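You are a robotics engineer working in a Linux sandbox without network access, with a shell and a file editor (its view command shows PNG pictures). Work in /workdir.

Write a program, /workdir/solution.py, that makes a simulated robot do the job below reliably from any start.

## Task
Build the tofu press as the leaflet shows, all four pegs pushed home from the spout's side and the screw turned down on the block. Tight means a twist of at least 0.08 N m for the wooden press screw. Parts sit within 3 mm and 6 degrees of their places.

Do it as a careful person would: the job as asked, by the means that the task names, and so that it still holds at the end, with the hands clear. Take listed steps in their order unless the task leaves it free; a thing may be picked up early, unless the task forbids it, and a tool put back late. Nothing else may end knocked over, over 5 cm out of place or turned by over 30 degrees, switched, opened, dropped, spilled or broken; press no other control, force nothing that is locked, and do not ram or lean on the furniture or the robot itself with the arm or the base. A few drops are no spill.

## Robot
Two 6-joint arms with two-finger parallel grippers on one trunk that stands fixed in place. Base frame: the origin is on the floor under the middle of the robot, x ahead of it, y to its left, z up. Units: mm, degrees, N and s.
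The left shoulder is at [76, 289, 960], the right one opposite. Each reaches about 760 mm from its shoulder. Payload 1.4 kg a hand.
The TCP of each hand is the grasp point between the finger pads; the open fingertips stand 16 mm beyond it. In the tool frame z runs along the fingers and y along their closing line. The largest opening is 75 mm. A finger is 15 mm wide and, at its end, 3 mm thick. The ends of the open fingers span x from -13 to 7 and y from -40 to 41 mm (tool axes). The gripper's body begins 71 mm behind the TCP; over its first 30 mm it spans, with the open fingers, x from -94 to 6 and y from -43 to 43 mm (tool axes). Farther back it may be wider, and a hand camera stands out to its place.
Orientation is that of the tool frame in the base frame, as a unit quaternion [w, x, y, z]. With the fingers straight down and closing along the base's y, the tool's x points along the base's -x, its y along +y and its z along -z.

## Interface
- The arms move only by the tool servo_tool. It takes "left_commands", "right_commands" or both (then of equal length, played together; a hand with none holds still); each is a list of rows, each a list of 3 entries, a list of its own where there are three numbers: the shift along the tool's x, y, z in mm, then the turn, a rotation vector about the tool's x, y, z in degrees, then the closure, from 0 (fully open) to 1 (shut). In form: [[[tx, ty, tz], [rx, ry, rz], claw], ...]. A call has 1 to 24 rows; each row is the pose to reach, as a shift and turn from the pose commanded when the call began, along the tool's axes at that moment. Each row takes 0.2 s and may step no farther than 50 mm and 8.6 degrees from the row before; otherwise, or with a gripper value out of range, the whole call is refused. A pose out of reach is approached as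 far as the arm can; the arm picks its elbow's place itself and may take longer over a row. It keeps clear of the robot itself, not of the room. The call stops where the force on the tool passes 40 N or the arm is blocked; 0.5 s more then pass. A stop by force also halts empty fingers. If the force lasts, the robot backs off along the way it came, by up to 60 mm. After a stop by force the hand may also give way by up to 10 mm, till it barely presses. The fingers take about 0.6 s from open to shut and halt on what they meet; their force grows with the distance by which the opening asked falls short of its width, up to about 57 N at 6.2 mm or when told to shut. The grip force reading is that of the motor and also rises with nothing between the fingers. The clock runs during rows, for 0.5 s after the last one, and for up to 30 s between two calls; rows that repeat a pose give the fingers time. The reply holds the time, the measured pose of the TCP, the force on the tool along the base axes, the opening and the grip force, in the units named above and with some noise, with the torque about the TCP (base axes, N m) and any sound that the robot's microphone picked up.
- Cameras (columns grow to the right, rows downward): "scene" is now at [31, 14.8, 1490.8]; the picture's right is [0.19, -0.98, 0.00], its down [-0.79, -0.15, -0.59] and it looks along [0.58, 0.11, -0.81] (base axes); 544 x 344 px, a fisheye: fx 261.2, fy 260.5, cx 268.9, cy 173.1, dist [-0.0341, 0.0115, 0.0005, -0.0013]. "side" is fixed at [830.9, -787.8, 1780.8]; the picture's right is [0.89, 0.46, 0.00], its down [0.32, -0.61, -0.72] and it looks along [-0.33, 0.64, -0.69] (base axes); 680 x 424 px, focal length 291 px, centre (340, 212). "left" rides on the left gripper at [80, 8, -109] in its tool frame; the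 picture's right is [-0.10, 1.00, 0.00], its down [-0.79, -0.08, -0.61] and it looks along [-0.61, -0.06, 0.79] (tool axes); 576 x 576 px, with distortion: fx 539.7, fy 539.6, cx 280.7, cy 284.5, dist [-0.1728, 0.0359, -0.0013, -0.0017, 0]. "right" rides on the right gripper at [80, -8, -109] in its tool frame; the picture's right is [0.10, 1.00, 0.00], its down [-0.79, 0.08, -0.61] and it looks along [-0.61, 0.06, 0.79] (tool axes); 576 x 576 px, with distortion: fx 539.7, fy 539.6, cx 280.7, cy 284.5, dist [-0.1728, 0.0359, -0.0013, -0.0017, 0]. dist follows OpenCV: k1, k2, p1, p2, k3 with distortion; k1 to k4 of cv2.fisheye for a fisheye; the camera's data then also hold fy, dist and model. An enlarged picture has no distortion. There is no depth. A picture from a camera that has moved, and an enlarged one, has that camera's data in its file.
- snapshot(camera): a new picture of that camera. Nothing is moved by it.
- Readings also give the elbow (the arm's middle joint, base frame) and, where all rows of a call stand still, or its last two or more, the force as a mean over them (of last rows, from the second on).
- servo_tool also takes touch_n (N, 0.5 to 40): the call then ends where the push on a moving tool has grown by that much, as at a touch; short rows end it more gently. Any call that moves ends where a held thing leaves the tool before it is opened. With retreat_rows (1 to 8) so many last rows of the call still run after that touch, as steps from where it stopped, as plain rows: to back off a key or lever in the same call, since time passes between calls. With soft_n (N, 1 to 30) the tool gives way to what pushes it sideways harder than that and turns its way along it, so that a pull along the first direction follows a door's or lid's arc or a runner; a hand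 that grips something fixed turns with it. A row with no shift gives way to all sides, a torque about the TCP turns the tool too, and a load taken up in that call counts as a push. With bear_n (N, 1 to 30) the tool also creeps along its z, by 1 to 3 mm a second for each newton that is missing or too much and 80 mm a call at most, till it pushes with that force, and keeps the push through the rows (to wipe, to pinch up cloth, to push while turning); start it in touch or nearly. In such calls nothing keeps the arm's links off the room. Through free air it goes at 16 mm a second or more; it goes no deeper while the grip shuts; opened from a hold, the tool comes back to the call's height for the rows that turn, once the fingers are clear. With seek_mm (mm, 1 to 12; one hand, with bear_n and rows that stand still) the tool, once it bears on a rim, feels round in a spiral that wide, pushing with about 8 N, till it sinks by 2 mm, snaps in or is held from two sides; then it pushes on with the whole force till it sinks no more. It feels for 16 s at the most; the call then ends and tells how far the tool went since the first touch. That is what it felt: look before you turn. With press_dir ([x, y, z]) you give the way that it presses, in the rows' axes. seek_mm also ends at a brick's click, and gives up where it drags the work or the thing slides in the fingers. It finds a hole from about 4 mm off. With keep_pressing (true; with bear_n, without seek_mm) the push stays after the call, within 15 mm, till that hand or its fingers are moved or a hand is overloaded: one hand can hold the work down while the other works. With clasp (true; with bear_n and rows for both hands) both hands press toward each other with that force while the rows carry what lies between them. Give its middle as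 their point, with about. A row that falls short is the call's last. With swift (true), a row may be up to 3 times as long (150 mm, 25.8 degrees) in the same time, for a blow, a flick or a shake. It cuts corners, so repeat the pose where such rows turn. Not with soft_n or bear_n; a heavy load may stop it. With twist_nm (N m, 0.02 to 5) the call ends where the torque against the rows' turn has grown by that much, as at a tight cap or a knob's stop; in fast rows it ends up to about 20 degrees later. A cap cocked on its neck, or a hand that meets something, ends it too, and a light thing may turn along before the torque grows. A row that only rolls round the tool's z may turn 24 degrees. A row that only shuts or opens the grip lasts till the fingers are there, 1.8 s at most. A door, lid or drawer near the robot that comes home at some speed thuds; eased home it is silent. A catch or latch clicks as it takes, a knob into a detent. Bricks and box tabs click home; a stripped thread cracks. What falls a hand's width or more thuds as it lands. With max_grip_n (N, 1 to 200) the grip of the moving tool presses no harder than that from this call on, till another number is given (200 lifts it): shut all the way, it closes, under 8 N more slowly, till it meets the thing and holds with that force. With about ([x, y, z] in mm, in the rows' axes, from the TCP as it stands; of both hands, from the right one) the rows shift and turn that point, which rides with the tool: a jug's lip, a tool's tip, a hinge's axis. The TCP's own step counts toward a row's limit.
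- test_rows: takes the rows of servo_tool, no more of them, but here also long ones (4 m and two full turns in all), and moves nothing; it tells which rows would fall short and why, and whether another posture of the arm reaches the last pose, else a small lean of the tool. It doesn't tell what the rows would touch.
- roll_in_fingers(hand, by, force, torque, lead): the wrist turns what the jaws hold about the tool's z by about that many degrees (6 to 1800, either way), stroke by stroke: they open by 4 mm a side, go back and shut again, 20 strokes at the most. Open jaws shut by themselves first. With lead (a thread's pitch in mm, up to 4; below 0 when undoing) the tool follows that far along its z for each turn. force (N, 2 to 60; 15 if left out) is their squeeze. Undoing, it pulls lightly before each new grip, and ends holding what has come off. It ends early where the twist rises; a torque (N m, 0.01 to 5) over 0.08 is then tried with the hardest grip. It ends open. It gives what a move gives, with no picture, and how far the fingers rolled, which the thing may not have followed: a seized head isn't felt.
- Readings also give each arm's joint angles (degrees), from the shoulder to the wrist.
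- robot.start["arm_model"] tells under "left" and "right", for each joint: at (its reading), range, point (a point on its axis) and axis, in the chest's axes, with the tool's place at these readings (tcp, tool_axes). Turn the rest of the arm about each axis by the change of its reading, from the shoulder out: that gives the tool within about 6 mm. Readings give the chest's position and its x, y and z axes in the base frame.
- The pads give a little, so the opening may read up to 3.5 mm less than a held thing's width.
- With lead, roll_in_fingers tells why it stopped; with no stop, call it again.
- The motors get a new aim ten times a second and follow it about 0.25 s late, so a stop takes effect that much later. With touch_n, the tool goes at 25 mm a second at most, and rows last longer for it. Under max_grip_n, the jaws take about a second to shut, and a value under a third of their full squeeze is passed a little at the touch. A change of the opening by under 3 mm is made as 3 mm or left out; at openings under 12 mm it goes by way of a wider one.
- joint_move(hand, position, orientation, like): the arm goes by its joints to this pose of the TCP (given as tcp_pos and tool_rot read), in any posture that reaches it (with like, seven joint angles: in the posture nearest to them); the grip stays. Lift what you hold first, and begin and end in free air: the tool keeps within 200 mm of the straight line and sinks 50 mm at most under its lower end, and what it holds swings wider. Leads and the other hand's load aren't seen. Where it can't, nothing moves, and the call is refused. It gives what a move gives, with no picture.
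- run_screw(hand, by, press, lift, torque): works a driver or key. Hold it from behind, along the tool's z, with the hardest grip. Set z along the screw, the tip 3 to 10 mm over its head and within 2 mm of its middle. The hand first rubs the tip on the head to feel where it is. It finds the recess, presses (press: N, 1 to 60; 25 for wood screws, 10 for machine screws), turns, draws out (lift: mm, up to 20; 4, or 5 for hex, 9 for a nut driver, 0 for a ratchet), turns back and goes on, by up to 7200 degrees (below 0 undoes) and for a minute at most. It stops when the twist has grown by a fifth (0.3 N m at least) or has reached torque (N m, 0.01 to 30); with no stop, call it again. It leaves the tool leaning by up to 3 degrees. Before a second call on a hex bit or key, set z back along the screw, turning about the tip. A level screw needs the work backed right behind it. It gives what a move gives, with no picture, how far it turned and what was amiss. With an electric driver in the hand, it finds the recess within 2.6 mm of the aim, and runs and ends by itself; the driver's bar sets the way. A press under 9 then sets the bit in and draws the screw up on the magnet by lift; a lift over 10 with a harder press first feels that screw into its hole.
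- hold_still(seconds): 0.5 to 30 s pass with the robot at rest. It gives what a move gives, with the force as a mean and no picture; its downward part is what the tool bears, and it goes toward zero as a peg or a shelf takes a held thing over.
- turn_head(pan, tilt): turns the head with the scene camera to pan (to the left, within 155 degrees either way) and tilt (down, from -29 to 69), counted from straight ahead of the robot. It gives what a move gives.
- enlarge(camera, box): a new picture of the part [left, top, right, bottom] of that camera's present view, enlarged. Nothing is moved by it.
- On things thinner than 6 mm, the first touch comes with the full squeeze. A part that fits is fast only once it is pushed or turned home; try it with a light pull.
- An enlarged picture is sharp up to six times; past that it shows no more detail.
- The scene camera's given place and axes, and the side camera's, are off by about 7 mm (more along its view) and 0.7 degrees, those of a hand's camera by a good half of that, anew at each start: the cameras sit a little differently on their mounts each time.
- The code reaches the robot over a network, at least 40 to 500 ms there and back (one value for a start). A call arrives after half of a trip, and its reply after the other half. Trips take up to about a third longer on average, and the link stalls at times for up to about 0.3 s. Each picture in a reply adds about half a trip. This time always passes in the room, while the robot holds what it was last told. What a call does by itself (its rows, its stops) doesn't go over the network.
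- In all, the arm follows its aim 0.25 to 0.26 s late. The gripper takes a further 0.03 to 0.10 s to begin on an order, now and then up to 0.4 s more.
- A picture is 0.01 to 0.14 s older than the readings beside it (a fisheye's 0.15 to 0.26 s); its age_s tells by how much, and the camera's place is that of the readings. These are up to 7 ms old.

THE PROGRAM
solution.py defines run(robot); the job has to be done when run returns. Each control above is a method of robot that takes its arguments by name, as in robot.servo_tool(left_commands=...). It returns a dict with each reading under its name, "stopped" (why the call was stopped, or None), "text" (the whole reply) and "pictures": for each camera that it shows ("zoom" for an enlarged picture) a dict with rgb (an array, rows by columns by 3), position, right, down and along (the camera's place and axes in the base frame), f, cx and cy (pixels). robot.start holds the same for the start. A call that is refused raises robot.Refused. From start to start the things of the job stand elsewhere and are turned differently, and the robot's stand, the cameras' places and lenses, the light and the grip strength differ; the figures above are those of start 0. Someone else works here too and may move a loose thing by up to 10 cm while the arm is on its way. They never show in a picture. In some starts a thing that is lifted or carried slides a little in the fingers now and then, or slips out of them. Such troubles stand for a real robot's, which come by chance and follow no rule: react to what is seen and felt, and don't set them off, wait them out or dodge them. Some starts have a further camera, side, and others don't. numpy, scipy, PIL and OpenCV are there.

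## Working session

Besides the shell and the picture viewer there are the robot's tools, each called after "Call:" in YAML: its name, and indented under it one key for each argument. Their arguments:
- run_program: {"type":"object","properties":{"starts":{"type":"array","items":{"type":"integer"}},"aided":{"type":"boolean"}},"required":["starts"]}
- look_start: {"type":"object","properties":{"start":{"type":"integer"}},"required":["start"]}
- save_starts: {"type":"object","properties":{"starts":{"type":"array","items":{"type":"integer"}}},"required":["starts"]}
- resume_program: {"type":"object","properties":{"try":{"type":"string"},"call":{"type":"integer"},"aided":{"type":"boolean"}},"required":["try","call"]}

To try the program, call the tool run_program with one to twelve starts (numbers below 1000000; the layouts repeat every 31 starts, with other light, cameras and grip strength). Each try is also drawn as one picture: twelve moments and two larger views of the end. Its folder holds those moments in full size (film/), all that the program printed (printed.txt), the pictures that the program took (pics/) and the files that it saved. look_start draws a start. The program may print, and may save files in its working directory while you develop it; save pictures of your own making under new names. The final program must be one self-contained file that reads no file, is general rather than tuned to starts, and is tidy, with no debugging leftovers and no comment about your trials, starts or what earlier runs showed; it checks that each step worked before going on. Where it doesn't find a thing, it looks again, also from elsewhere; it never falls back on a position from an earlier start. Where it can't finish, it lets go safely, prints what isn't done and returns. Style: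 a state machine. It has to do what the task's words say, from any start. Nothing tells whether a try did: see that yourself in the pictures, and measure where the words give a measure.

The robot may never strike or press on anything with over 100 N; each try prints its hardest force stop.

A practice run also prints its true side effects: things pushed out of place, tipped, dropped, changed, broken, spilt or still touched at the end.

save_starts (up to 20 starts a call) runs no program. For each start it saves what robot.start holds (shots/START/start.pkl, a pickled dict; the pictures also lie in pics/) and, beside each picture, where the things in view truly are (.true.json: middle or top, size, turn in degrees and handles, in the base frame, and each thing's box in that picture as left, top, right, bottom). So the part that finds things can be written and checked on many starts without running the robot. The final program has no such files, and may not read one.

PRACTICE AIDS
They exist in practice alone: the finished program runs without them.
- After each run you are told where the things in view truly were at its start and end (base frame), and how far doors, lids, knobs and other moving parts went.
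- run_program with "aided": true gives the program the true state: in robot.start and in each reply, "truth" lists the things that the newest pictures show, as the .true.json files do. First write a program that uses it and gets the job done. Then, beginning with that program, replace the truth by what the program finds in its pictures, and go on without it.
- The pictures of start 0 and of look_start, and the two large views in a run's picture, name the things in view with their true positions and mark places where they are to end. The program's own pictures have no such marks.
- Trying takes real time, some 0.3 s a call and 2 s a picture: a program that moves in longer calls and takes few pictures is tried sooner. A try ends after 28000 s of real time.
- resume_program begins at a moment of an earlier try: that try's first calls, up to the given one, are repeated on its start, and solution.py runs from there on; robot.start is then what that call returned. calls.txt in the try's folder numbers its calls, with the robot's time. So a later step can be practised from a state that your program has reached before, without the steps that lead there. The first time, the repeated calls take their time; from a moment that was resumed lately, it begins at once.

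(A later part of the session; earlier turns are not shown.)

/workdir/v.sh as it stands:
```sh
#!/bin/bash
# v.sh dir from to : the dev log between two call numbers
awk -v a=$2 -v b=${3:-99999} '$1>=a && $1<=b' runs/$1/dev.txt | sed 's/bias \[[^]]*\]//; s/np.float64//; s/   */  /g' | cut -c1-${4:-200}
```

```bash
cd /workdir && ./v.sh 014_start13 98 170 170
```

```text
  98  208.7  look left 0.2s left:64 end:95 end:85 block:82 peg:85 peg:91 peg:83 hand [ 0.1 -2.1 -1.1][-0.2  0.  -0.1] | end b[-2.  -0.2 -0.7][ 0.3 -0.4 -0.1]
  98  208.7 FIT
 100  216.6  move l 25 err [-3.3  0.5 -1.6] [ 0.4  0.5 -0.4]  F [ 1.  -1.3  0.4] w 11.1
 101  216.6  look left 0.2s right:72 base:83 grate:91 uprig:91 uprig:92 lid:86 long:92 long:81 end:81 hand [ 1.  0.1 -1.2][ 0.3  0.  -0.2] | 
 102  218.7  move l 2 err [-0.8  0.5 -1.6] [0.1 0.2 0.1]  F [-1.  1.3 -1.3] w 11.1
 103  218.7  look left 0.2s right:75 base:85 grate:90 uprig:93 uprig:92 lid:90 long:93 long:85 end:84 hand [ 1.1  0.2 -0.2][-0.1  0.  0.1] | 
 104  218.7  look head 0.7s right:80 base:79 grate:84 uprig:91 uprig:76 lid:85 long:83 end!27  | 
 104  218.7  OBSERVE rel [-0.1 -2.  63.4] [-12.  0.2  0.2] tips [-0.1 -2.  61.9]
 104  218.7  ALIGN rel [-0.1 -2.  63.4] [-12.  0.2  0.2] tips [-0.1 -2.  61.9]
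 105  224.2  move l 14 err [2.  0.7 3.9] [-0.4  0.  0.1]  F [ 0.6 -1.  0.3] w 11.1
 105  224.2  ENTER rel [ 1.5  0.4 56.2] [-0.5 -0.  0.1] tips [ 1.5  0.5 56.2]
 106  226.0  move l 4 err [1.3 0.2 0.8] [-0.2 -0.2  0.1] push [ 0.  0. -0.]  F [ 2.6 -2.2  0.6] w 11.1
 106  226.0  PRESS rel [ 1.4  0.1 39. ] [-0.2 -0.2  0.1] tips [ 1.4  0.2 39.2]
 107  227.7  move l 3 err [-1.7  0.9 -6.3] [0.4 0.3 0. ] push [ 0.  0. -0.]  F [ 1.2 -1.2  1. ] w 11.1
 107  227.7  PRESS rel [-2.  1.1 18.6] [0.4 0.3 0. ] tips [-2.  1.1 18.3]
 108  229.5  move l 4 err [ 0.4  2.  -0.4] [ 0.2  0.1 -0.1] push [ 0.  0. -0.]  F [-0.3 -2.4  3.9] w 11.1
 108  229.5  PRESS rel [0.2 2.1 0.1] [ 0.2  0.1 -0.1] tips [ 0.2  2.  -0. ]
 109  229.5  look left 0.2s right:45 base:75 uprig:94 uprig:93 lid:77 long:68 long:80 end:91 hand [ 0.6 -1.4  0.7][0. 0. 0.] | 
 110  229.5  look head 0.3s right:88 base:78 grate:86 uprig!28 lid:85 long:59 end:75  | 
 110  229.5  OBSERVE rel [1.1 0.4 1. ] [ 0.3  0.1 -0.1] tips [1.1 0.3 0.9]
 111  232.1  move l 1 err [ 0.1 -1.  3.5] [-0.1 -0.2  0.1] push [ 0.  0. -0.]  F [ 3.1 -3.2  0.6] w 11.1
 111  232.1  PRESS rel [ 0.2 -0.7  2.5] [-0.1 -0.2  0.1] tips [ 0.2 -0.6  2.8]
 112  232.1  look left 0.2s right:55 base:77 uprig:94 uprig:93 lid:79 long:71 long:87 end:89 hand [ 0.4  0.7 -1.4][0.  0.1 0.1] | 
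 113  232.1  look head 0.2s right:89 base:79 grate:87 uprig!29 lid:86 long:77 end:75  | 
 113  232.1  OBSERVE rel [ 1.1 -0.  1.6] [-0.1 -0.6  0.2] tips [1.  0.2 2.3]
 114  236.6  move l 11 err [-0.7 -0.4  0.6] [ 0.3 -0.2  0.2] push [ 0.  0.  -2.5]  F [ 0.9 -2.2  6.3] w 11.1
 114  236.6  PRESS rel [-0.6 -0.  -0.3] [ 0.3 -0.2  0.2] tips [-0.7  0.2  0.1]
 115  236.6  look left 0.3s right:50 base:81 uprig:93 uprig:90 lid:79 long:71 long:85 end:89 hand [1.3 0.  1.8][-0.2 -0.2  0. ] | 
 116  236.6  look head 0.3s right:90 base:78 grate:87 uprig!25 lid:86 long:70 end:63  | 
 116  236.6  OBSERVE rel [0.8 0.  1.7] [ 0.1 -0.5  0.2] tips [0.7 0.3 2.3]
 117  239.3  move l 1 err [1.5 0.7 3.6] [ 0.1 -0.6  0.2] push [ 0.  0. -0.]  F [-0.4 -2.9  4.4] w 11.1
 117  239.3  PRESS rel [1.8 0.9 2.7] [ 0.1 -0.6  0.2] tips [1.7 1.1 3.5]
 118  239.3  look left 0.2s right:54 base:80 uprig:95 uprig:93 lid:76 long:92 long:86 end:90 hand [-0.6 -0.6 -1. ][0.  0.1 0. ] | 
 119  239.3  look head 0.3s right:90 base:77 grate:88 uprig!22 lid:86 long:72 end:63  | 
 119  239.3  OBSERVE rel [0.9 0.1 1.8] [ 0.2 -0.6  0.2] tips [0.8 0.4 2.6]
 120  244.0  move l 11 err [-0.7 -0.8  2.4] [ 0.2 -0.3  0.2] push [ 0.  0.  -2.5]  F [ 1.7 -2.  6.6] w 11.1
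 120  244.0  PRESS rel [-0.5 -0.5  1.4] [ 0.2 -0.3  0.2] tips [-0.5 -0.2  1.8]
 121  249.0  move l 20 err [-1.9 -0.3  1.8] [0.3 0.  0.2] push [ 0.  0. -4.]  F [ 2.4 -2.  8.5] w 11.1
 121  249.0  PRESS rel [-2.  0.  0.7] [0.3 0.  0.2] tips [-2.  0.3  0.7]
 122  249.0  look left 0.2s right:54 base:82 uprig:92 uprig:89 lid:80 long:77 long:85 end:88 hand [1.7 1.1 1.1][-0.1 -0.  0.1] | 
 123  249.0  look head 0.3s right:90 base:77 grate:88 uprig!31 lid:87 long:70 end:63  | 
 123  249.0  OBSERVE rel [0.5 1.  2.1] [ 0.2 -0.7  0.3] tips [0.5 1.4 3. ]
 124  251.6  move l 1 err [2.4 2.  4.7] [ 0.3 -0.6  0.2] push [ 0.  0. -0.]  F [-3.9  3.5 -0.2] w 11.1
 124  251.6  PRESS rel [2.3 2.2 3.6] [ 0.3 -0.6  0.2] tips [2.3 2.4 4.3]
 125  251.6  look left 0.3s right:55 base:81 uprig:92 uprig:92 lid:68 long:78 long:85 end:89 hand [-1.3 -1.6 -1.4][-0.  0.2 -0.1] | 
 126  251.6  look head 0.3s right:90 base:75 grate:88 uprig!32 lid:88 long:74 end:68  | 
 126  251.6  OBSERVE rel [0.7 0.4 2.3] [ 0.3 -0.5 -0. ] tips [0.7 0.4 2.9]
 127  256.2  move l 11 err [-0.7 -0.8  2.2] [ 0.3 -0.3  0.2] push [ 0.  0.  -2.5]  F [ 0.1 -0.4  5.3] w 11.1
 127  256.2  PRESS rel [-0.5 -0.4  1.6] [ 0.3 -0.3  0.2] tips [-0.6 -0.2  1.9]
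 128  261.3  move l 20 err [-2.  -0.8  1.9] [0.2 0.1 0.1] push [ 0.  0. -4.]  F [ 1.2 -2.2  8.7] w 11.1
 128  261.3  PRESS rel [-2.1 -0.7  0.8] [0.1 0.1 0.1] tips [-2.1 -0.6  0.7]
 129  261.3  look left 0.2s right:62 base:83 uprig:93 uprig:93 lid:82 long:94 long:86 end:87 hand [1.7 1.1 1.1][-0.  -0.  0.1] | 
 130  261.3  look head 0.2s right:90 base:78 grate:88 uprig!35 lid:87 long:71 end:67  | 
 130  261.3  OBSERVE rel [0.5 0.4 2. ] [ 0.1 -0.6  0.1] tips [0.5 0.5 2.7]
 131  263.8  move l 1 err [2.2 1.6 4.8] [ 0.1 -0.5  0.2] push [ 0.  0. -0.]  F [-3.5  4.2  0.8] w 11.1
 131  263.8  PRESS rel [2.  1.6 3.6] [ 0.1 -0.4  0.2] tips [2.  1.8 4.2]
 132  263.8  look left 0.2s right:56 base:82 uprig:92 uprig:93 lid:66 long:67 long:84 end:93 hand [-1.1 -1.3 -1.4][-0.1  0.2 -0.1] | 
 133  263.8  look head 0.2s right:90 base:78 grate:88 uprig:42 lid:88 long:72 end:69  | 
 133  263.8  OBSERVE rel [0.7 0.1 2.1] [ 0.1 -0.2  0. ] tips [0.6 0.1 2.3]
 134  268.3  move l 11 err [-0.3 -0.7  2.2] [ 0.4 -0.1  0.1] push [ 0.  0.  -2.5]  F [ 1.  -2.7  6.3] w 11.1
 134  268.3  PRESS rel [-0.2 -0.1  1.2] [ 0.4 -0.1  0.1] tips [-0.2  0.1  1.4]
 135  273.3  move l 20 err [-2.  -0.8  1.9] [-0.  0.2  0. ] push [ 0.  0. -4.]  F [ 2.4 -1.8  8.1] w 11.1
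 135  273.3  PRESS rel [-2.1 -0.7  0.8] [-0.  0.2  0. ] tips [-2.1 -0.7  0.5]
 136  273.3  look left 0.2s right:55 base:83 uprig:91 uprig:91 lid:82 long:91 long:85 end:87 hand [1.7 1.  1. ][-0.1 -0.1  0.2] | 
 137  273.3  look head 0.2s right:90 base:80 grate:88 uprig:43 lid:88 long:73 end:69  | 
 137  273.3  OBSERVE rel [0.4 0.2 1.6] [-0.1 -0.4  0.1] tips [0.4 0.3 2. ]
 138  275.8  move l 1 err [2.2 1.2 4.2] [ 0.1 -0.3  0.2] push [ 0.  0. -0.]  F [0.1 0.2 1.8] w 11.1
 138  275.8  PRESS rel [2.  1.3 3.1] [ 0.1 -0.3  0.2] tips [1.9 1.5 3.4]
 139  275.8  look left 0.2s right:66 base:83 uprig:93 uprig:92 lid:72 long:78 long:86 end:90 hand [-1.2 -1.2 -1.6][ 0.1  0.2 -0.1] | 
 140  275.8  look head 0.2s right:90 base:79 grate:89 uprig:44 lid:88 long:73 end:73  | 
 140  275.8  OBSERVE rel [0.9 0.  1.9] [ 0.2 -0.4  0. ] tips [0.9 0.1 2.4]
 141  280.4  move l 11 err [-0.8 -0.6  1.9] [ 0.1 -0.2  0.1] push [ 0.  0.  -2.5]  F [0.2 1.3 6.3] w 11.1
 141  280.4  PRESS rel [-0.7 -0.5  1. ] [ 0.1 -0.2  0.1] tips [-0.7 -0.3  1.3]
 142  285.4  move l 20 err [-2.1 -1.2  1.8] [ 0.  0.3 -0. ] push [ 0.  0. -4.]  F [ 2.7 -2.4  8.4] w 11.1
 142  285.4  PRESS rel [-2.2 -1.2  0.7] [-0.  0.3 -0. ] tips [-2.2 -1.2  0.3]
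 143  285.4  look left 0.2s right:60 base:81 uprig:89 uprig:88 lid:68 long:64 long:86 end:89 hand [1.9 1.3 1. ][-0.  -0.1  0.2] | 
 144  285.4  look head 0.2s right:90 base:79 grate:89 uprig:52 lid:88 long:74 end:69  | 
 144  285.4  OBSERVE rel [0.4 0.1 2. ] [-0.1 -0.6  0.1] tips [0.4 0.3 2.8]
 145  288.0  move l 1 err [2.5 1.4 4.4] [ 0.3 -0.3  0.1] push [ 0.  0. -0.]  F [-3.  4.4  0.1] w 11.1
 145  288.0  PRESS rel [2.1 1.5 3.2] [ 0.3 -0.3  0.1] tips [2.1 1.6 3.5]
 146  288.0  look left 0.1s right:73 base:80 uprig:92 uprig:93 lid:79 long:88 long:80 end:92 hand [-1.2 -1.2 -1.3][-0.  0.1 -0. ] | 
 147  288.0  look head 0.2s right:90 base:77 grate:89 uprig:57 lid:89 long:72 end:75  | 
 147  288.0  OBSERVE rel [0.7 0.1 1.7] [ 0.3 -0.2  0. ] tips [0.7 0.1 1.9]
 148  292.5  move l 11 err [-0.6 -0.9  1.6] [ 0.1 -0.  0.1] push [ 0.  0.  -2.5]  F [ 2.9 -2.  6.5] w 11.1
 148  292.5  PRESS rel [-0.5 -0.7  0.6] [ 0.1 -0.  0.1] tips [-0.5 -0.6  0.7]
 149  292.5  look left 0.2s right:65 base:81 uprig:92 uprig:91 lid:82 long:77 long:83 end:92 hand [0.8 0.5 0.9][-0.1 -0.1  0.1] | 
 150  292.5  look head 0.2s right:90 base:78 grate:89 uprig:54 lid:89 long:74 end:70  | 
 150  292.5  OBSERVE rel [ 0.5 -0.1  1.4] [ 0.  -0.1  0.2] tips [0.5 0.1 1.5]
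 151  295.0  move l 1 err [0.5 0.5 4.2] [-0.1 -0.5  0. ] push [ 0.  0. -0.]  F [-2.5  4.1 -0.6] w 11.1
 151  295.0  PRESS rel [0.8 0.4 3.3] [-0.1 -0.5  0. ] tips [0.8 0.5 3.9]
 152  295.0  look left 0.2s right:65 base:82 uprig:93 uprig:95 lid:79 long:93 long:84 end:88 hand [-0.3 -0.5 -1.5][-0.  0.2 -0. ] | 
 153  295.0  look head 0.2s right:90 base:79 grate:89 uprig:56 lid:88 long:74 end:65  | 
 153  295.0  OBSERVE rel [ 0.6 -0.3  2.1] [-0.1 -0.6  0.1] tips [ 0.6 -0.2  2.8]
 154  299.6  move l 11 err [-0.3  0.3  1.3] [ 0.2 -0.4  0.2] push [ 0.  0.  -2.5]  F [ 2.7 -3.4  8.8] w 11.1
 154  299.6  PRESS rel [-0.1  0.5  0.6] [ 0.2 -0.4  0.2] tips [-0.1  0.8  1.1]
 155  299.6  look left 0.2s right:62 base:81 uprig:93 uprig:92 lid:84 long:89 long:83 end:87 hand [ 0.5 -0.4  1.2][-0.2 -0.1 -0. ] | 
 156  299.6  look head 0.2s right:90 base:78 grate:89 uprig:55 lid:89 long:75 end:68  | 
 156  299.6  OBSERVE rel [0.6 0.2 2.1] [ 0.  -0.7  0.2] tips [0.6 0.4 3. ]
 157  302.1  move l 1 err [1.  1.  4.2] [-0.1 -0.5  0.1] push [ 0.  0. -0.]  F [-4.7  4.5  0.3] w 11.1
 157  302.1  PRESS rel [1.3 1.  3.3] [-0.1 -0.5  0.1] tips [1.2 1.2 3.9]
 158  302.1  look left 0.2s right:65 base:83 uprig:93 uprig:92 lid:75 long:75 long:83 end:90 hand [-0.4 -0.9 -0.9][-0.  0.2 -0.1] | 
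 159  302.1  look head 0.2s right:90 base:78 grate:89 uprig:62 lid:89 long:73 end:66  | 
 159  302.1  OBSERVE rel [ 0.6 -0.1  2.2] [-0.1 -0.2  0.1] tips [ 0.6 -0.  2.4]
 160  306.6  move l 11 err [-0.4 -0.6  2.1] [ 0.1 -0.4  0.1] push [ 0.  0.  -2.5]  F [ 2.5 -1.9  6.6] w 11.1
 160  306.6  PRESS rel [-0.  -0.3  1.5] [ 0.1 -0.4  0.1] tips [-0.1 -0.2  2. ]
 161  311.7  move l 20 err [-2.3 -1.  2.1] [-0.2  0.2 -0. ] push [ 0.  0. -4.]  F [ 2.2 -2.5  8.1] w 11.1
 161  311.7  PRESS rel [-2.3 -1.1  1.1] [-0.2  0.2 -0. ] tips [-2.3 -1.1  0.8]
 162  317.0  move l 21 err [-3.2 -1.2  1.5] [-0.4  0.5  0.4] push [ 0.  0.  -5.5]  F [ 2.9 -1.9  8.6] w 11.1
 162  317.0  PRESS rel [-3.5 -1.4  0.4] [-0.4  0.5  0.4] tips [-3.5 -0.9 -0.3]
 163  317.0  look left 0.2s right:65 base:83 uprig:90 uprig:89 lid:82 long:88 long:85 end:89 hand [2.3 1.4 1.4][-0.1 -0.2  0.2] | 
 164  317.0  look head 0.2s right:90 base:79 grate:89 uprig:66 lid:89 long:76 end:64  | 
 164  317.0  OBSERVE rel [-0.3  0.  2. ] [-0.4 -0.5  0.6] tips [-0.4  0.8  2.6]
 165  319.5  move l 1 err [2.5 1.1 4.9] [-0.2 -0.5  0.4] push [ 0.  0. -0.]  F [-2.8  2.2  1.7] w 11.1
 165  319.5  PRESS rel [2.3 0.9 3.6] [-0.2 -0.5  0.3] tips [2.3 1.3 4.2]
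 166  319.5  look left 0.2s right:70 base:83 uprig:93 uprig:94 lid:79 long:80 long:85 end:87 hand [-1.5 -1.2 -1.6][ 0.1  0.2 -0.1] | 
 167  319.5  look head 0.2s right:89 base:78 grate:89 uprig:65 lid:90 long:77 end:69  | 
 167  319.5  OBSERVE rel [ 0.7 -0.3  2.3] [-0.1 -0.5  0.2] tips [ 0.7 -0.1  2.9]
 168  324.1  move l 11 err [-0.4  0.2  2.4] [ 0.2 -0.5  0.3] push [ 0.  0.  -2.5]  F [ 3.  -3.4  8.6] w 11.1
 168  324.1  PRESS rel [0.1 0.5 1.9] [ 0.2 -0.5  0.3] tips [0.1 1.  2.6]
 169  329.1  move l 20 err [-1.2 -0.  2.3] [ 0.1 -0.2  0.3] push [ 0.  0. -4.]  F [ 2.4 -2.6  9.6] w 11.1
 169  329.1  PRESS rel [-1.  0.2  1.4] [ 0.1 -0.2  0.3] tips [-1.  0.5  1.7]
 169  329.1 TROUBLE: the left arm does not reach
 169  329.1 TROUBLE
```

```bash
cd /workdir; ls; wc -l src/*
```

```text
a1.py
a2.py
a3.py
a4.py
a5.py
a6.py
a7.py
a8.py
b1.py
b2.py
body2.pkl
bp.py
build.sh
c1.py
dbg.py
dev.sh
devprog.py
ed.py
f1.py
f2.py
fake.py
fing.pkl
ft.sh
fv.py
kin0.py
lg.py
m1.py
mkw.py
mont.py
mounts.pkl
o1.txt
o2.txt
ov.py
p1.py
pics
pk2png.py
prog.py
rp.py
runs
s1.py
s2.py
sh.py
shots
smoke.py
solution.py
src
start0
t1.py
t2.py
t3.py
t4.py
t5.py
t6.py
v.sh
v1.py
v2.py
v3.py
worlds
xl.py
   233 src/10_geometry.py
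   168 src/20_parts.py
   351 src/30_belief.py
   277 src/40_arm.py
   173 src/50_survey.py
   197 src/55_world.py
   313 src/60_plan.py
   261 src/70_skills.py
   138 src/80_machine.py
    22 src/e1.py
    48 src/e2.py
    68 src/e3.py
    36 src/e4.py
    38 src/e5.py
    39 src/e6.py
    21 src/e7.py
    25 src/x_base.py
   124 src/x_dev.py
    31 src/x_kin.py
    12 src/x_log.py
    21 src/x_y.py
  2596 total
```

```bash
cd /workdir; cat src/10_geometry.py src/20_parts.py
```

```text
import collections
import functools
import itertools

import cv2
import numpy as np
from scipy.spatial.transform import Rotation

cv2.setNumThreads(1)
EYE = np.eye(3)
EX, EY, EZ = EYE


# ---------------------------------------------------------------- rigid motions

def vec(*values):
    return np.array(values, float)


def unit(v):
    return v / np.maximum(np.linalg.norm(v, axis=-1, keepdims=True), 1e-9)


def turn(v):
    """Rotation matrix of a rotation vector in degrees."""
    return cv2.Rodrigues(np.radians(np.asarray(v, float)))[0]


def turn_of(R):
    """Rotation vector, in degrees, of a rotation matrix."""
    return np.degrees(Rotation.from_matrix(R[..., :3, :3]).as_rotvec())


def frame(p=(0, 0, 0), R=EYE):
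    T = np.eye(4)
    T[:3, :3], T[:3, 3] = R, p
    return T


def inverse(T):
    return frame(-T[:3, :3].T @ T[:3, 3], T[:3, :3].T)


def carry(T, points):
    return points @ T[:3, :3].T + T[:3, 3]


def shifted(T, v):
    return frame(T[:3, 3] + v, T[:3, :3])


def turned(T, v, pivot=None):
    pivot = T[:3, 3] if pivot is None else pivot
    R = turn(v)
    return frame(pivot + R @ (T[:3, 3] - pivot), R @ T[:3, :3])


def gap(a, b):
    """Shift and turn that lead from pose a to pose b."""
    return b[:3, 3] - a[:3, 3], turn_of(b[:3, :3] @ a[:3, :3].T)


def between(a, b, share):
    shift, rot = gap(a, b)
    return shifted(turned(a, rot * share), shift * share)


def skew(v):
    return np.array([[0, -v[2], v[1]], [v[2], 0, -v[0]], [-v[1], v[0], 0.0]])


def heading(v):
    return np.degrees(np.arctan2(v[1], v[0]))


def length(v):
    return float(np.linalg.norm(v))


# ---------------------------------------------------------------- shapes

def box(x, y, z):
    """Corners of a box; a single number stands for a span about zero."""
    return np.array([(-s, s) if np.isscalar(s) else sorted(s) for s in (x, y, z)], float).T


class Shape:
    """Boxes less cut-out boxes, with round rods and the rims of drilled holes.

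    A rod is (axis, start point, length, radius at the start, radius at the end);
    a rim is (axis, centre, radius, sign of the face's normal).
    """
    STEP = 1.5

    def __init__(self, tint, add=(), cut=(), rods=(), rims=(), rounding=0.0):
        self.tint, self.rods, self.rounding = tint, rods, rounding
        self.boxes = np.zeros((0, 2, 3))
        rows = self._carve(np.array(add), np.array(cut).reshape(-1, 2, 3)) if add else []
        for axis, centre, radius, sign in rims:
            rows.append(self._circle(axis, centre, radius, sign, -1))
        self.hull = list(self.boxes)
        for axis, start, size, r0, r1 in rods:
            end = start + EYE[axis] * size
            for point, radius, sign in ((start, r0, -1), (end, r1, 1)):
                if not any(a == axis and length(s + EYE[a] * n * (sign < 0) - point) < 0.1
                           and abs((q1 if sign < 0 else q0) - radius) < 0.1 for a, s, n, q0, q1 in rods):
                    rows.append(self._circle(axis, point, radius, sign, 1))
            side = (1 - EYE[axis]) * max(r0, r1)
            self.hull.append(np.array([start - side, end + side]))
        self.hull = np.array(self.hull)
        self.lo, self.hi = self.hull[:, 0].min(0), self.hull[:, 1].max(0)
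        self.corners = np.array(list(itertools.product(*zip(self.lo, self.hi))))
        self.edges = np.vstack(rows)

    @staticmethod
    def _rows(points, tangent, first, second, convex):
        """Edge samples: point, tangent, both faces' normals, convexity, running number."""
        rows = np.zeros((len(points), 14))
        rows[:, 0:3], rows[:, 3:6], rows[:, 6:9], rows[:, 9:12] = points, tangent, first, second
        rows[:, 12], rows[:, 13] = convex, np.arange(len(points))
        return rows

    def _circle(self, axis, centre, radius, sign, outward):
        angle = np.linspace(0, 2 * np.pi, int(2 * np.pi * radius / self.STEP), endpoint=False)[:, None]
        radial = np.cos(angle) * EYE[(axis + 1) % 3] + np.sin(angle) * EYE[(axis + 2) % 3]
        return self._rows(centre + radius * radial, np.cross(EYE[axis], radial), sign * EYE[axis], outward * radial, 1)

    def _carve(self, add, cut):
        grid = [np.unique(np.concatenate([add[:, :, a].ravel(), cut[:, :, a].ravel()])) for a in range(3)]
        middles = np.stack(np.meshgrid(*[(g[1:] + g[:-1]) / 2 for g in grid], indexing="ij"), -1)[..., None, :]
        full = (((middles > add[:, 0]) & (middles < add[:, 1])).all(-1).any(-1)
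                & ~((middles > cut[:, 0]) & (middles < cut[:, 1])).all(-1).any(-1))
        todo, boxes = full.copy(), []
        while todo.any():
            lo = np.argwhere(todo)[0]
            hi = lo + 1
            for a in (1, 0, 2):
                for end, step in ((hi, 1), (lo, -1)):
                    while 0 <= end[a] + step <= full.shape[a]:
                        end[a] += step
                        if not full[tuple(map(slice, lo, hi))].all():
                            end[a] -= step
                            break
            todo[tuple(map(slice, lo, hi))] = False
            boxes.append([[grid[a][end[a]] for a in range(3)] for end in (lo, hi)])
        self.boxes = np.array(boxes)
        rows, padded = [], np.pad(full, 1)
        for a in range(3):
            b, c = (a + 1) % 3, (a + 2) % 3
            cells = padded.transpose(a, b, c)[1:-1]
            for j, k in itertools.product(range(len(grid[b])), range(len(grid[c]))):
                around = cells[:, j:j + 2, k:k + 2].reshape(-1, 4)
                for code, run in itertools.groupby(range(len(around)), lambda i: tuple(around[i])):
                    run = list(run)
                    if sum(code) not in (1, 3):
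                        continue
                    convex = sum(code) == 1
                    odd, sign = code.index(convex), -1 if convex else 1
                    along = np.arange(grid[a][run[0]] + 1 + self.rounding,
                                      grid[a][run[-1] + 1] - 0.99 - self.rounding, self.STEP)
                    points = along[:, None] * EYE[a] + grid[b][j] * EYE[b] + grid[c][k] * EYE[c]
                    rows.append(self._rows(points, EYE[a], sign * (odd // 2 * 2 - 1) * EYE[b],
                                           sign * (odd % 2 * 2 - 1) * EYE[c], convex))
        return rows

    def outline(self, eye):
        """Edge samples that face an eye given in the shape's frame; column 12 then marks outline edges."""
        rows = self.edges
        sight = unit(eye - rows[:, :3])
        first, second = (sight * rows[:, 6:9]).sum(1), (sight * rows[:, 9:12]).sum(1)
        convex = rows[:, 12] > 0
        crease = np.minimum(first, second) > 0.06
        keep = np.where(convex, np.maximum(first, second) > 0.06, crease)
        if self.rounding:
            keep &= ~crease
        rows = rows[keep]
        rows[:, 12] = ~crease[keep]
        parts = [rows]
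        for axis, start, size, r0, r1 in self.rods:
            away = (eye - start) * (1 - EYE[axis])
            if length(away) < 1.5 * max(r0, r1):
                continue
            share = np.arange(0.75, size, self.STEP)[:, None] / size
            cosine = (r0 + r1) / 2 / length(away)
            for sign in (-1, 1):
                normal = unit(away) * cosine + sign * np.sqrt(1 - cosine ** 2) * np.cross(EYE[axis], unit(away))
                points = start + share * size * EYE[axis] + (r0 + share * (r1 - r0)) * normal
                parts.append(self._rows(points, unit(size * EYE[axis] + (r1 - r0) * normal), normal, normal, 1))
        return np.vstack(parts)

    def hides(self, eye, points):
        """Which of the points this shape hides from the eye, all in the shape's frame."""
        rays = (points - eye).astype(np.float32)
        rays[np.abs(rays) < 1e-6] = 1e-6
        hidden = np.zeros(len(points), bool)
        near = np.flatnonzero(pierced(np.array([[self.lo, self.hi]]) - eye, rays))
        rays = rays[near]
        if len(self.boxes):
            hidden[near] = pierced(self.boxes - eye, rays)
        for axis, start, size, r0, r1 in self.rods:
            flat, offset = rays * (1 - EYE[axis]), (eye - start) * (1 - EYE[axis])
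            a, b = (flat * flat).sum(1), flat @ offset
            root = b * b - a * (offset @ offset - (min(r0, r1) - 0.2) ** 2)
            spread = np.sqrt(np.maximum(root, 0))
            ends = (start[axis] + vec(0, size)[:, None] - eye[axis]) / rays[:, axis]
            enter, leave = np.maximum((-b - spread) / a, ends.min(0)), np.minimum((-b + spread) / a, ends.max(0))
            hidden[near] |= (root > 0) & (enter < leave) & (enter < 1) & (leave > 0)
        return hidden

    def distance(self, points):
        """Distance of points from the shape's solid, below zero inside."""
        best = np.full(len(points), np.inf)
        for lo, hi in self.boxes:
            best = np.minimum(best, outside(np.maximum(lo - points, points - hi)))
        for axis, start, size, r0, r1 in self.rods:
            offset = points - start
            radial = np.linalg.norm(offset * (1 - EYE[axis]), axis=1) - max(r0, r1)
            best = np.minimum(best, outside(np.c_[radial, np.maximum(-offset[:, axis], offset[:, axis] - size)]))
        return best


def outside(excess):
    return np.sqrt((np.maximum(excess, 0) ** 2).sum(1)) + np.minimum(excess.max(1), 0)


def pierced(boxes, rays):
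    """Which rays from the origin meet one of the boxes before their end."""
    enter, leave = np.float32(0), np.float32(1)
    for a in range(3):
        slope = 1 / rays[:, a, None]
        t0, t1 = slope * boxes[:, 0, a].astype(np.float32), slope * boxes[:, 1, a].astype(np.float32)
        enter, leave = np.maximum(enter, np.minimum(t0, t1)), np.minimum(leave, np.maximum(t0, t1))
    return (enter < leave).any(1)


# ---------------------------------------------------------------- the kit
# Each part's frame has z up as it sits in the finished press, x away from the spout
# and y along the base. A peg's x runs from its head to its tip.

BOTH = (-1, 1)
GROOVE_X, SLOT_Y, SOCKET_Y = 46.0, 71.0, 125.0
BASE_WEIGHT, FEET = 11.0, 3.0

BASE = Shape(
    "honey",
    add=[box(85, 155, (0, 26)), box((-108, -85), 13, (6, 19))]
    + [box(20.7, (s * 100.3, s * 149.7), (26, 59)) for s in BOTH],
    cut=[box((s * 39.3, s * 52.7), 95.7, (18, 26)) for s in BOTH]
    + [box(10.7, (s * 107.3, s * 142.7), (18, 59)) for s in BOTH] + [box((-108, 30), 6, (12, 26))],
    rims=[(0, vec(-20.7, s * SOCKET_Y, 43), 4.6, -1) for s in BOTH])
LONG_BOARD = Shape(
    "pale", add=[box(6, 95, (0, 68))], cut=[box(6, (s * 64.3, s * 77.7), (37, 68)) for s in BOTH],
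    rims=[(0, vec(6 * s, y, z), 1.7, s) for s in BOTH for y in (-45, -15, 15, 45) for z in (26.3, 46.3)])
END_BOARD = Shape(
    "pale", add=[box(70, 6, (0, 60))], cut=[box((s * 39.3, s * 52.7), 6, (0, 30)) for s in BOTH],
    rims=[(1, vec(x, 6 * s, z), 1.7, s) for s in BOTH for x in (-20, 0, 20) for z in (18.2, 38.2)])
GRATE = Shape("brown", add=[box(39, 64, (0, 16))], cut=[box((s * 7, s * 27), 50, (0, 16)) for s in BOTH])
LID = Shape("pale", add=[box(39, 64, (0, 12)), box(10, 45, (12, 50))],
            rods=[(2, vec(0, 0, 50), 6, 5, 5), (2, vec(0, 0, 56), 3, 5, 3.5)])
BLOCK = Shape("red", rods=[(2, vec(0, 0, 0), 26, 22.6, 22.6)])
UPRIGHT = Shape("brown", add=[box(10, 17, (0, 109)), box(10, 11, (109, 158))],
                rims=[(0, vec(10 * s, 0, z), 4.7, s) for s in BOTH for z in (25, 136)])
BEAM = Shape("brown", add=[box(21, 150, (0, 22))], cut=[box(10.7, (s * 113.3, s * 136.7), (0, 22)) for s in BOTH],
             rims=[(2, vec(0, 0, 11 + 11 * s), 9.4, s) for s in BOTH])
PEG = Shape("red", rods=[(0, vec(0.5, 0, 0), 19.5, 8.6, 8.6), (0, vec(20, 0, 0), 44, 4.1, 4.1),
                         (0, vec(64, 0, 0), 6, 4.1, 2.7)])
SCREW = Shape("red", add=[box(8.5, 28.5, (44, 64))], rounding=2.0,
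              rods=[(2, vec(0, 0, 0), 4, 6, 8), (2, vec(0, 0, 4), 40, 8, 8)])

TRAY = ([box(165, 132.5, (0, 7))] + [box((s * 160.5, s * 165), 132.5, (7, 10)) for s in BOTH]
        + [box(165, (s * 128, s * 132.5), (7, 10)) for s in BOTH])
RACKS = [(x, 42.3 + s * 25) for x in (-30, 25) for s in BOTH] + [(x, s * 50 - 3) for x in (80, 135) for s in BOTH]
LEFT_TRAY = Shape(
    "green", add=TRAY + [box((-125, -89), (-105.5, -69.5), (7, 26.3)), box((-98, -88), (-45, 119), (7, 11.1))]
    + [box((x + s * 7.7, x + s * 15), (y - 9, y + 9), (7, 21)) for x, y in RACKS for s in BOTH],
    rims=[(2, vec(-107, -87.4, 26.3), 9.8, 1)])
RIGHT_TRAY = Shape("green", add=TRAY)


def leaflet_room(wings):
    """The room that the leaflet may take up behind the base's first place; beside the base it begins farther back."""
    return Shape("paper", add=[box((front + 0.2 * z, 320), half, (z, z + 50))
                               for z in range(0, 300, 50) for front, half in ((108, 170), (max(wings, 108), 240))])


class Finger(Shape):
    """A wedge whose pad is the plane y = 0 and which thickens toward one side."""
    PROFILE = np.array([(-52, -92, 24.0), (-42, -69, 20.3), (-31, -49, 15.8), (-10, -27, 7.5), (3, -16, 5.2), (16, -5, 2.6)])
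    OUTLINE = np.array([(6.95, 22.87, -48.05), (6.9, 15.34, -29.98), (6.78, 7.61, -11.28), (6.52, 4.52, 6.94),
                        (6.84, 2.6, 16.09), (6.19, 0.03, 15.93), (-4.15, 0.01, 15.92), (-16.35, 0.05, 2.72),
                        (-26.76, 0.72, -8.88), (-43.4, 1.86, -27.2)])

    def __init__(self, side):
        z, back, thick = self.PROFILE.T
        levels = np.linspace(z[0], z[-1], 13)
        add = [box((np.interp(a, z, back), 7), (0, side * np.interp(a, z, thick)), (a, b))
               for a, b in zip(levels, levels[1:])]
        super().__init__("finger", add + [box((-94, 9), (0, side * 25), (-71, z[0]))])
        line, rows = self.OUTLINE * (1, side, 1), []
        for a, b in zip(line, line[1:]):
            share = np.arange(0.75, length(b - a), self.STEP)[:, None] / length(b - a)
            outward = unit(np.cross(a - vec(80, 0, -109), b - a)) * side
            rows.append(self._rows(a + share * (b - a), unit(b - a), outward, outward, 1))
        self.edges = np.vstack(rows)

    def outline(self, eye):
        return self.edges.copy()


FINGERS = [Finger(side) for side in BOTH]
PALM = Shape("finger", add=[box((-94, 11), 60, (-110, -60))])
CUFF = Shape("finger", rods=[(2, vec(-44, 0, -250), 160, 34, 34)], add=[box((50, 105), 30, (-140, -90))])
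LIMB = Shape("finger", rods=[(2, vec(0, 0, -35), 330, 42, 42)])


@functools.lru_cache(64)
def hand_balls(width):
    """Balls (centre and radius, in the tool's frame) that stand for a hand with this opening."""
    z, back, thick = Finger.PROFILE.T
    balls = []
    for level in (14.7, 10, 5, 0, -6, -13, -21, -30, -40):
        rear, radius = np.interp(level, z, back), np.interp(level, z, thick) / 2
        for x in np.linspace(rear + radius, 7 - radius, int((7 - rear) / (5 + radius)) + 2):
            balls += [(x, s * (width / 2 + radius), level, radius) for s in BOTH]
    balls += [(x, s * (width / 2 + 11), -60, 15) for x in (-84, -62, -42, -22, -2) for s in BOTH]
    balls += [(x, y, -84, 18) for x in (-82, -56, -30, -5) for y in (-32, 0, 32)]
    balls += [(-44, 0, level, 40) for level in (-115, -150, -185, -220)]
    return np.array(balls + [(20, 0, -115, 26), (50, 0, -120, 28), (86, -12, -118, 30), (86, 12, -118, 30)])


class Kind:
    """A shape with its weight, the axes that may be up when it rests, its symmetry and the places to grip it.

    A pinch is (point, closing axis, width); the hand may come to it from any side that the part leaves free.
    """

    def __init__(self, name, shape, ups=(EZ,), spin=(2, 1), weight=0.0, pinches=(), depths=(0, 6, 11), yaws=range(0, 360, 10)):
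        self.name, self.shape, self.weight, self.pinches, self.depths = name, shape, weight, pinches, depths
        self.centre = (shape.lo + shape.hi) / 2
        axis, count = spin
        self.turns = np.array([turned(np.eye(4), EYE[axis] * 360 * k / count, self.centre) for k in range(count)])
        self.attitudes = []
        for up, yaw in itertools.product(ups, yaws):
            R = turn(yaw * EZ) @ turn(90 * np.cross(up, EZ) + 180 * EX * (up[2] < 0))
            twins = (R @ self.turns[:, :3, :3])[:, None]
            if not self.attitudes or np.abs(twins - self.attitudes).max((2, 3)).min() > 0.14 * (count > 2) + 1e-3:
                self.attitudes.append(R)
        self.balls = self._fill(shape)
        self.probes = shape.corners if count < 3 else self.centre + (shape.corners[[0, -1]] - self.centre) * EYE[axis]

    @staticmethod
    def _fill(shape):
        """Balls that stand for the part: large ones inside it, and points along its edges."""
        grid = np.stack(np.meshgrid(*[np.linspace(a + 4, b - 4, int((b - a) / 9) + 2) for a, b in zip(shape.lo, shape.hi)]), -1)
        inner = np.c_[grid.reshape(-1, 3), -shape.distance(grid.reshape(-1, 3))]
        inner, rim = inner[inner[:, 3] > 3], shape.edges[shape.edges[:, 13] % 7 == 0, :3]
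        return np.vstack([inner[::len(inner) // 60 + 1], np.c_[rim, np.zeros(len(rim))]])

    def resting(self, R, spot):
        """The pose in which the part rests in this attitude with its middle over a spot."""
        low = ((self.shape.corners - self.centre) @ R[2]).min() - FEET * (self.shape is BASE)
        return frame(spot - low * EZ - R @ self.centre, R)

    def steady(self, R):
        """Whether the part may be left in this attitude."""
        return self.name in ("long board", "end board", "upright", "beam") and R[2, 2] > -0.5 or R[2] @ self.attitudes[0][2] > 0.9

    def grips(self):
        """Tool poses in the part's frame, with the width and the drawback of each."""
        poses, widths, costs = [], [], []
        for point, axis, width in self.pinches:
            balls = hand_balls(width + 7)
            for sign, angle, depth in itertools.product(BOTH, range(0, 360, 10), self.depths):
                along = turn(EYE[axis] * angle)[:, (axis + 1) % 3]
                T = frame(point - depth * along, np.c_[np.cross(sign * EYE[axis], along), sign * EYE[axis], along])
                if all((self.shape.distance(carry(T, balls[:, :3] - back * EZ)) - balls[:, 3]).min() > 1 for back in (0, 12, 25)):
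                    poses.append(T)
                    widths.append(width)
                    costs.append(0.12 * depth + 0.015 * length(point - self.centre) + 5 * (width > 60))
        return np.array(poses), np.array(widths), np.array(costs)


SQUARE = range(-24, 25, 3)
KINDS = [
    Kind("left tray", LEFT_TRAY, yaws=SQUARE),
    Kind("right tray", RIGHT_TRAY, yaws=SQUARE),
    Kind("base", BASE, pinches=[(vec(0, s * SOCKET_Y, 46), 1, 49.4) for s in BOTH], yaws=SQUARE),
    Kind("beam", BEAM, (EZ, EX), (2, 2), 1.7, [(vec(0, y, 12), 0, 42) for y in (0, 25)] + [(vec(0, 25, 11), 2, 22)]),
    Kind("grate", GRATE, (EZ,), (2, 2), 0.8, [(vec(0, y, 8), 0, 14) for y in (0, 14)] + [(vec(0, 57, 8), 1, 14)]),
    Kind("upright", UPRIGHT, (EX, EY, EZ), (2, 2), 0.6,
         [(vec(0, 0, z), 1, 34) for z in (60, 85)] + [(vec(0, 0, z), 0, 20) for z in (65, 95)]),
    Kind("lid", LID, (EZ,), (2, 2), 1.2, [(vec(0, y, 36), 0, 20) for y in (0, 20)]),
    Kind("long board", LONG_BOARD, (EZ, EX, -EZ), (2, 2), 0.9,
         [(vec(0, 86.35, 55), 1, 17.3), (vec(0, 0, 52), 0, 12), (vec(0, 35, 52), 0, 12), (vec(0, 0, 34), 2, 68)]),
    Kind("end board", END_BOARD, (EZ, EY, -EZ), (2, 2), 0.55,
         [(vec(x, 0, 46), 1, 12) for x in (0, 18)] + [(vec(61.35, 0, 12), 0, 17.3), (vec(0, 0, 30), 2, 60)]),
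    Kind("screw", SCREW, (EX, EZ, -EZ), (2, 2), 0.2, [(vec(0, 0, 54), 1, 57), (vec(0, 0, 54), 0, 17)]),
    Kind("block", BLOCK, (EZ,), (2, 18), 0.3, [(vec(0, 0, 14), 0, 45.2)]),
    Kind("peg", PEG, (EZ, EX), (0, 24), 0.05, [(vec(11, 0, 0), 1, 16)], (11, 13.5))]
KIND = {kind.name: kind for kind in KINDS}
```

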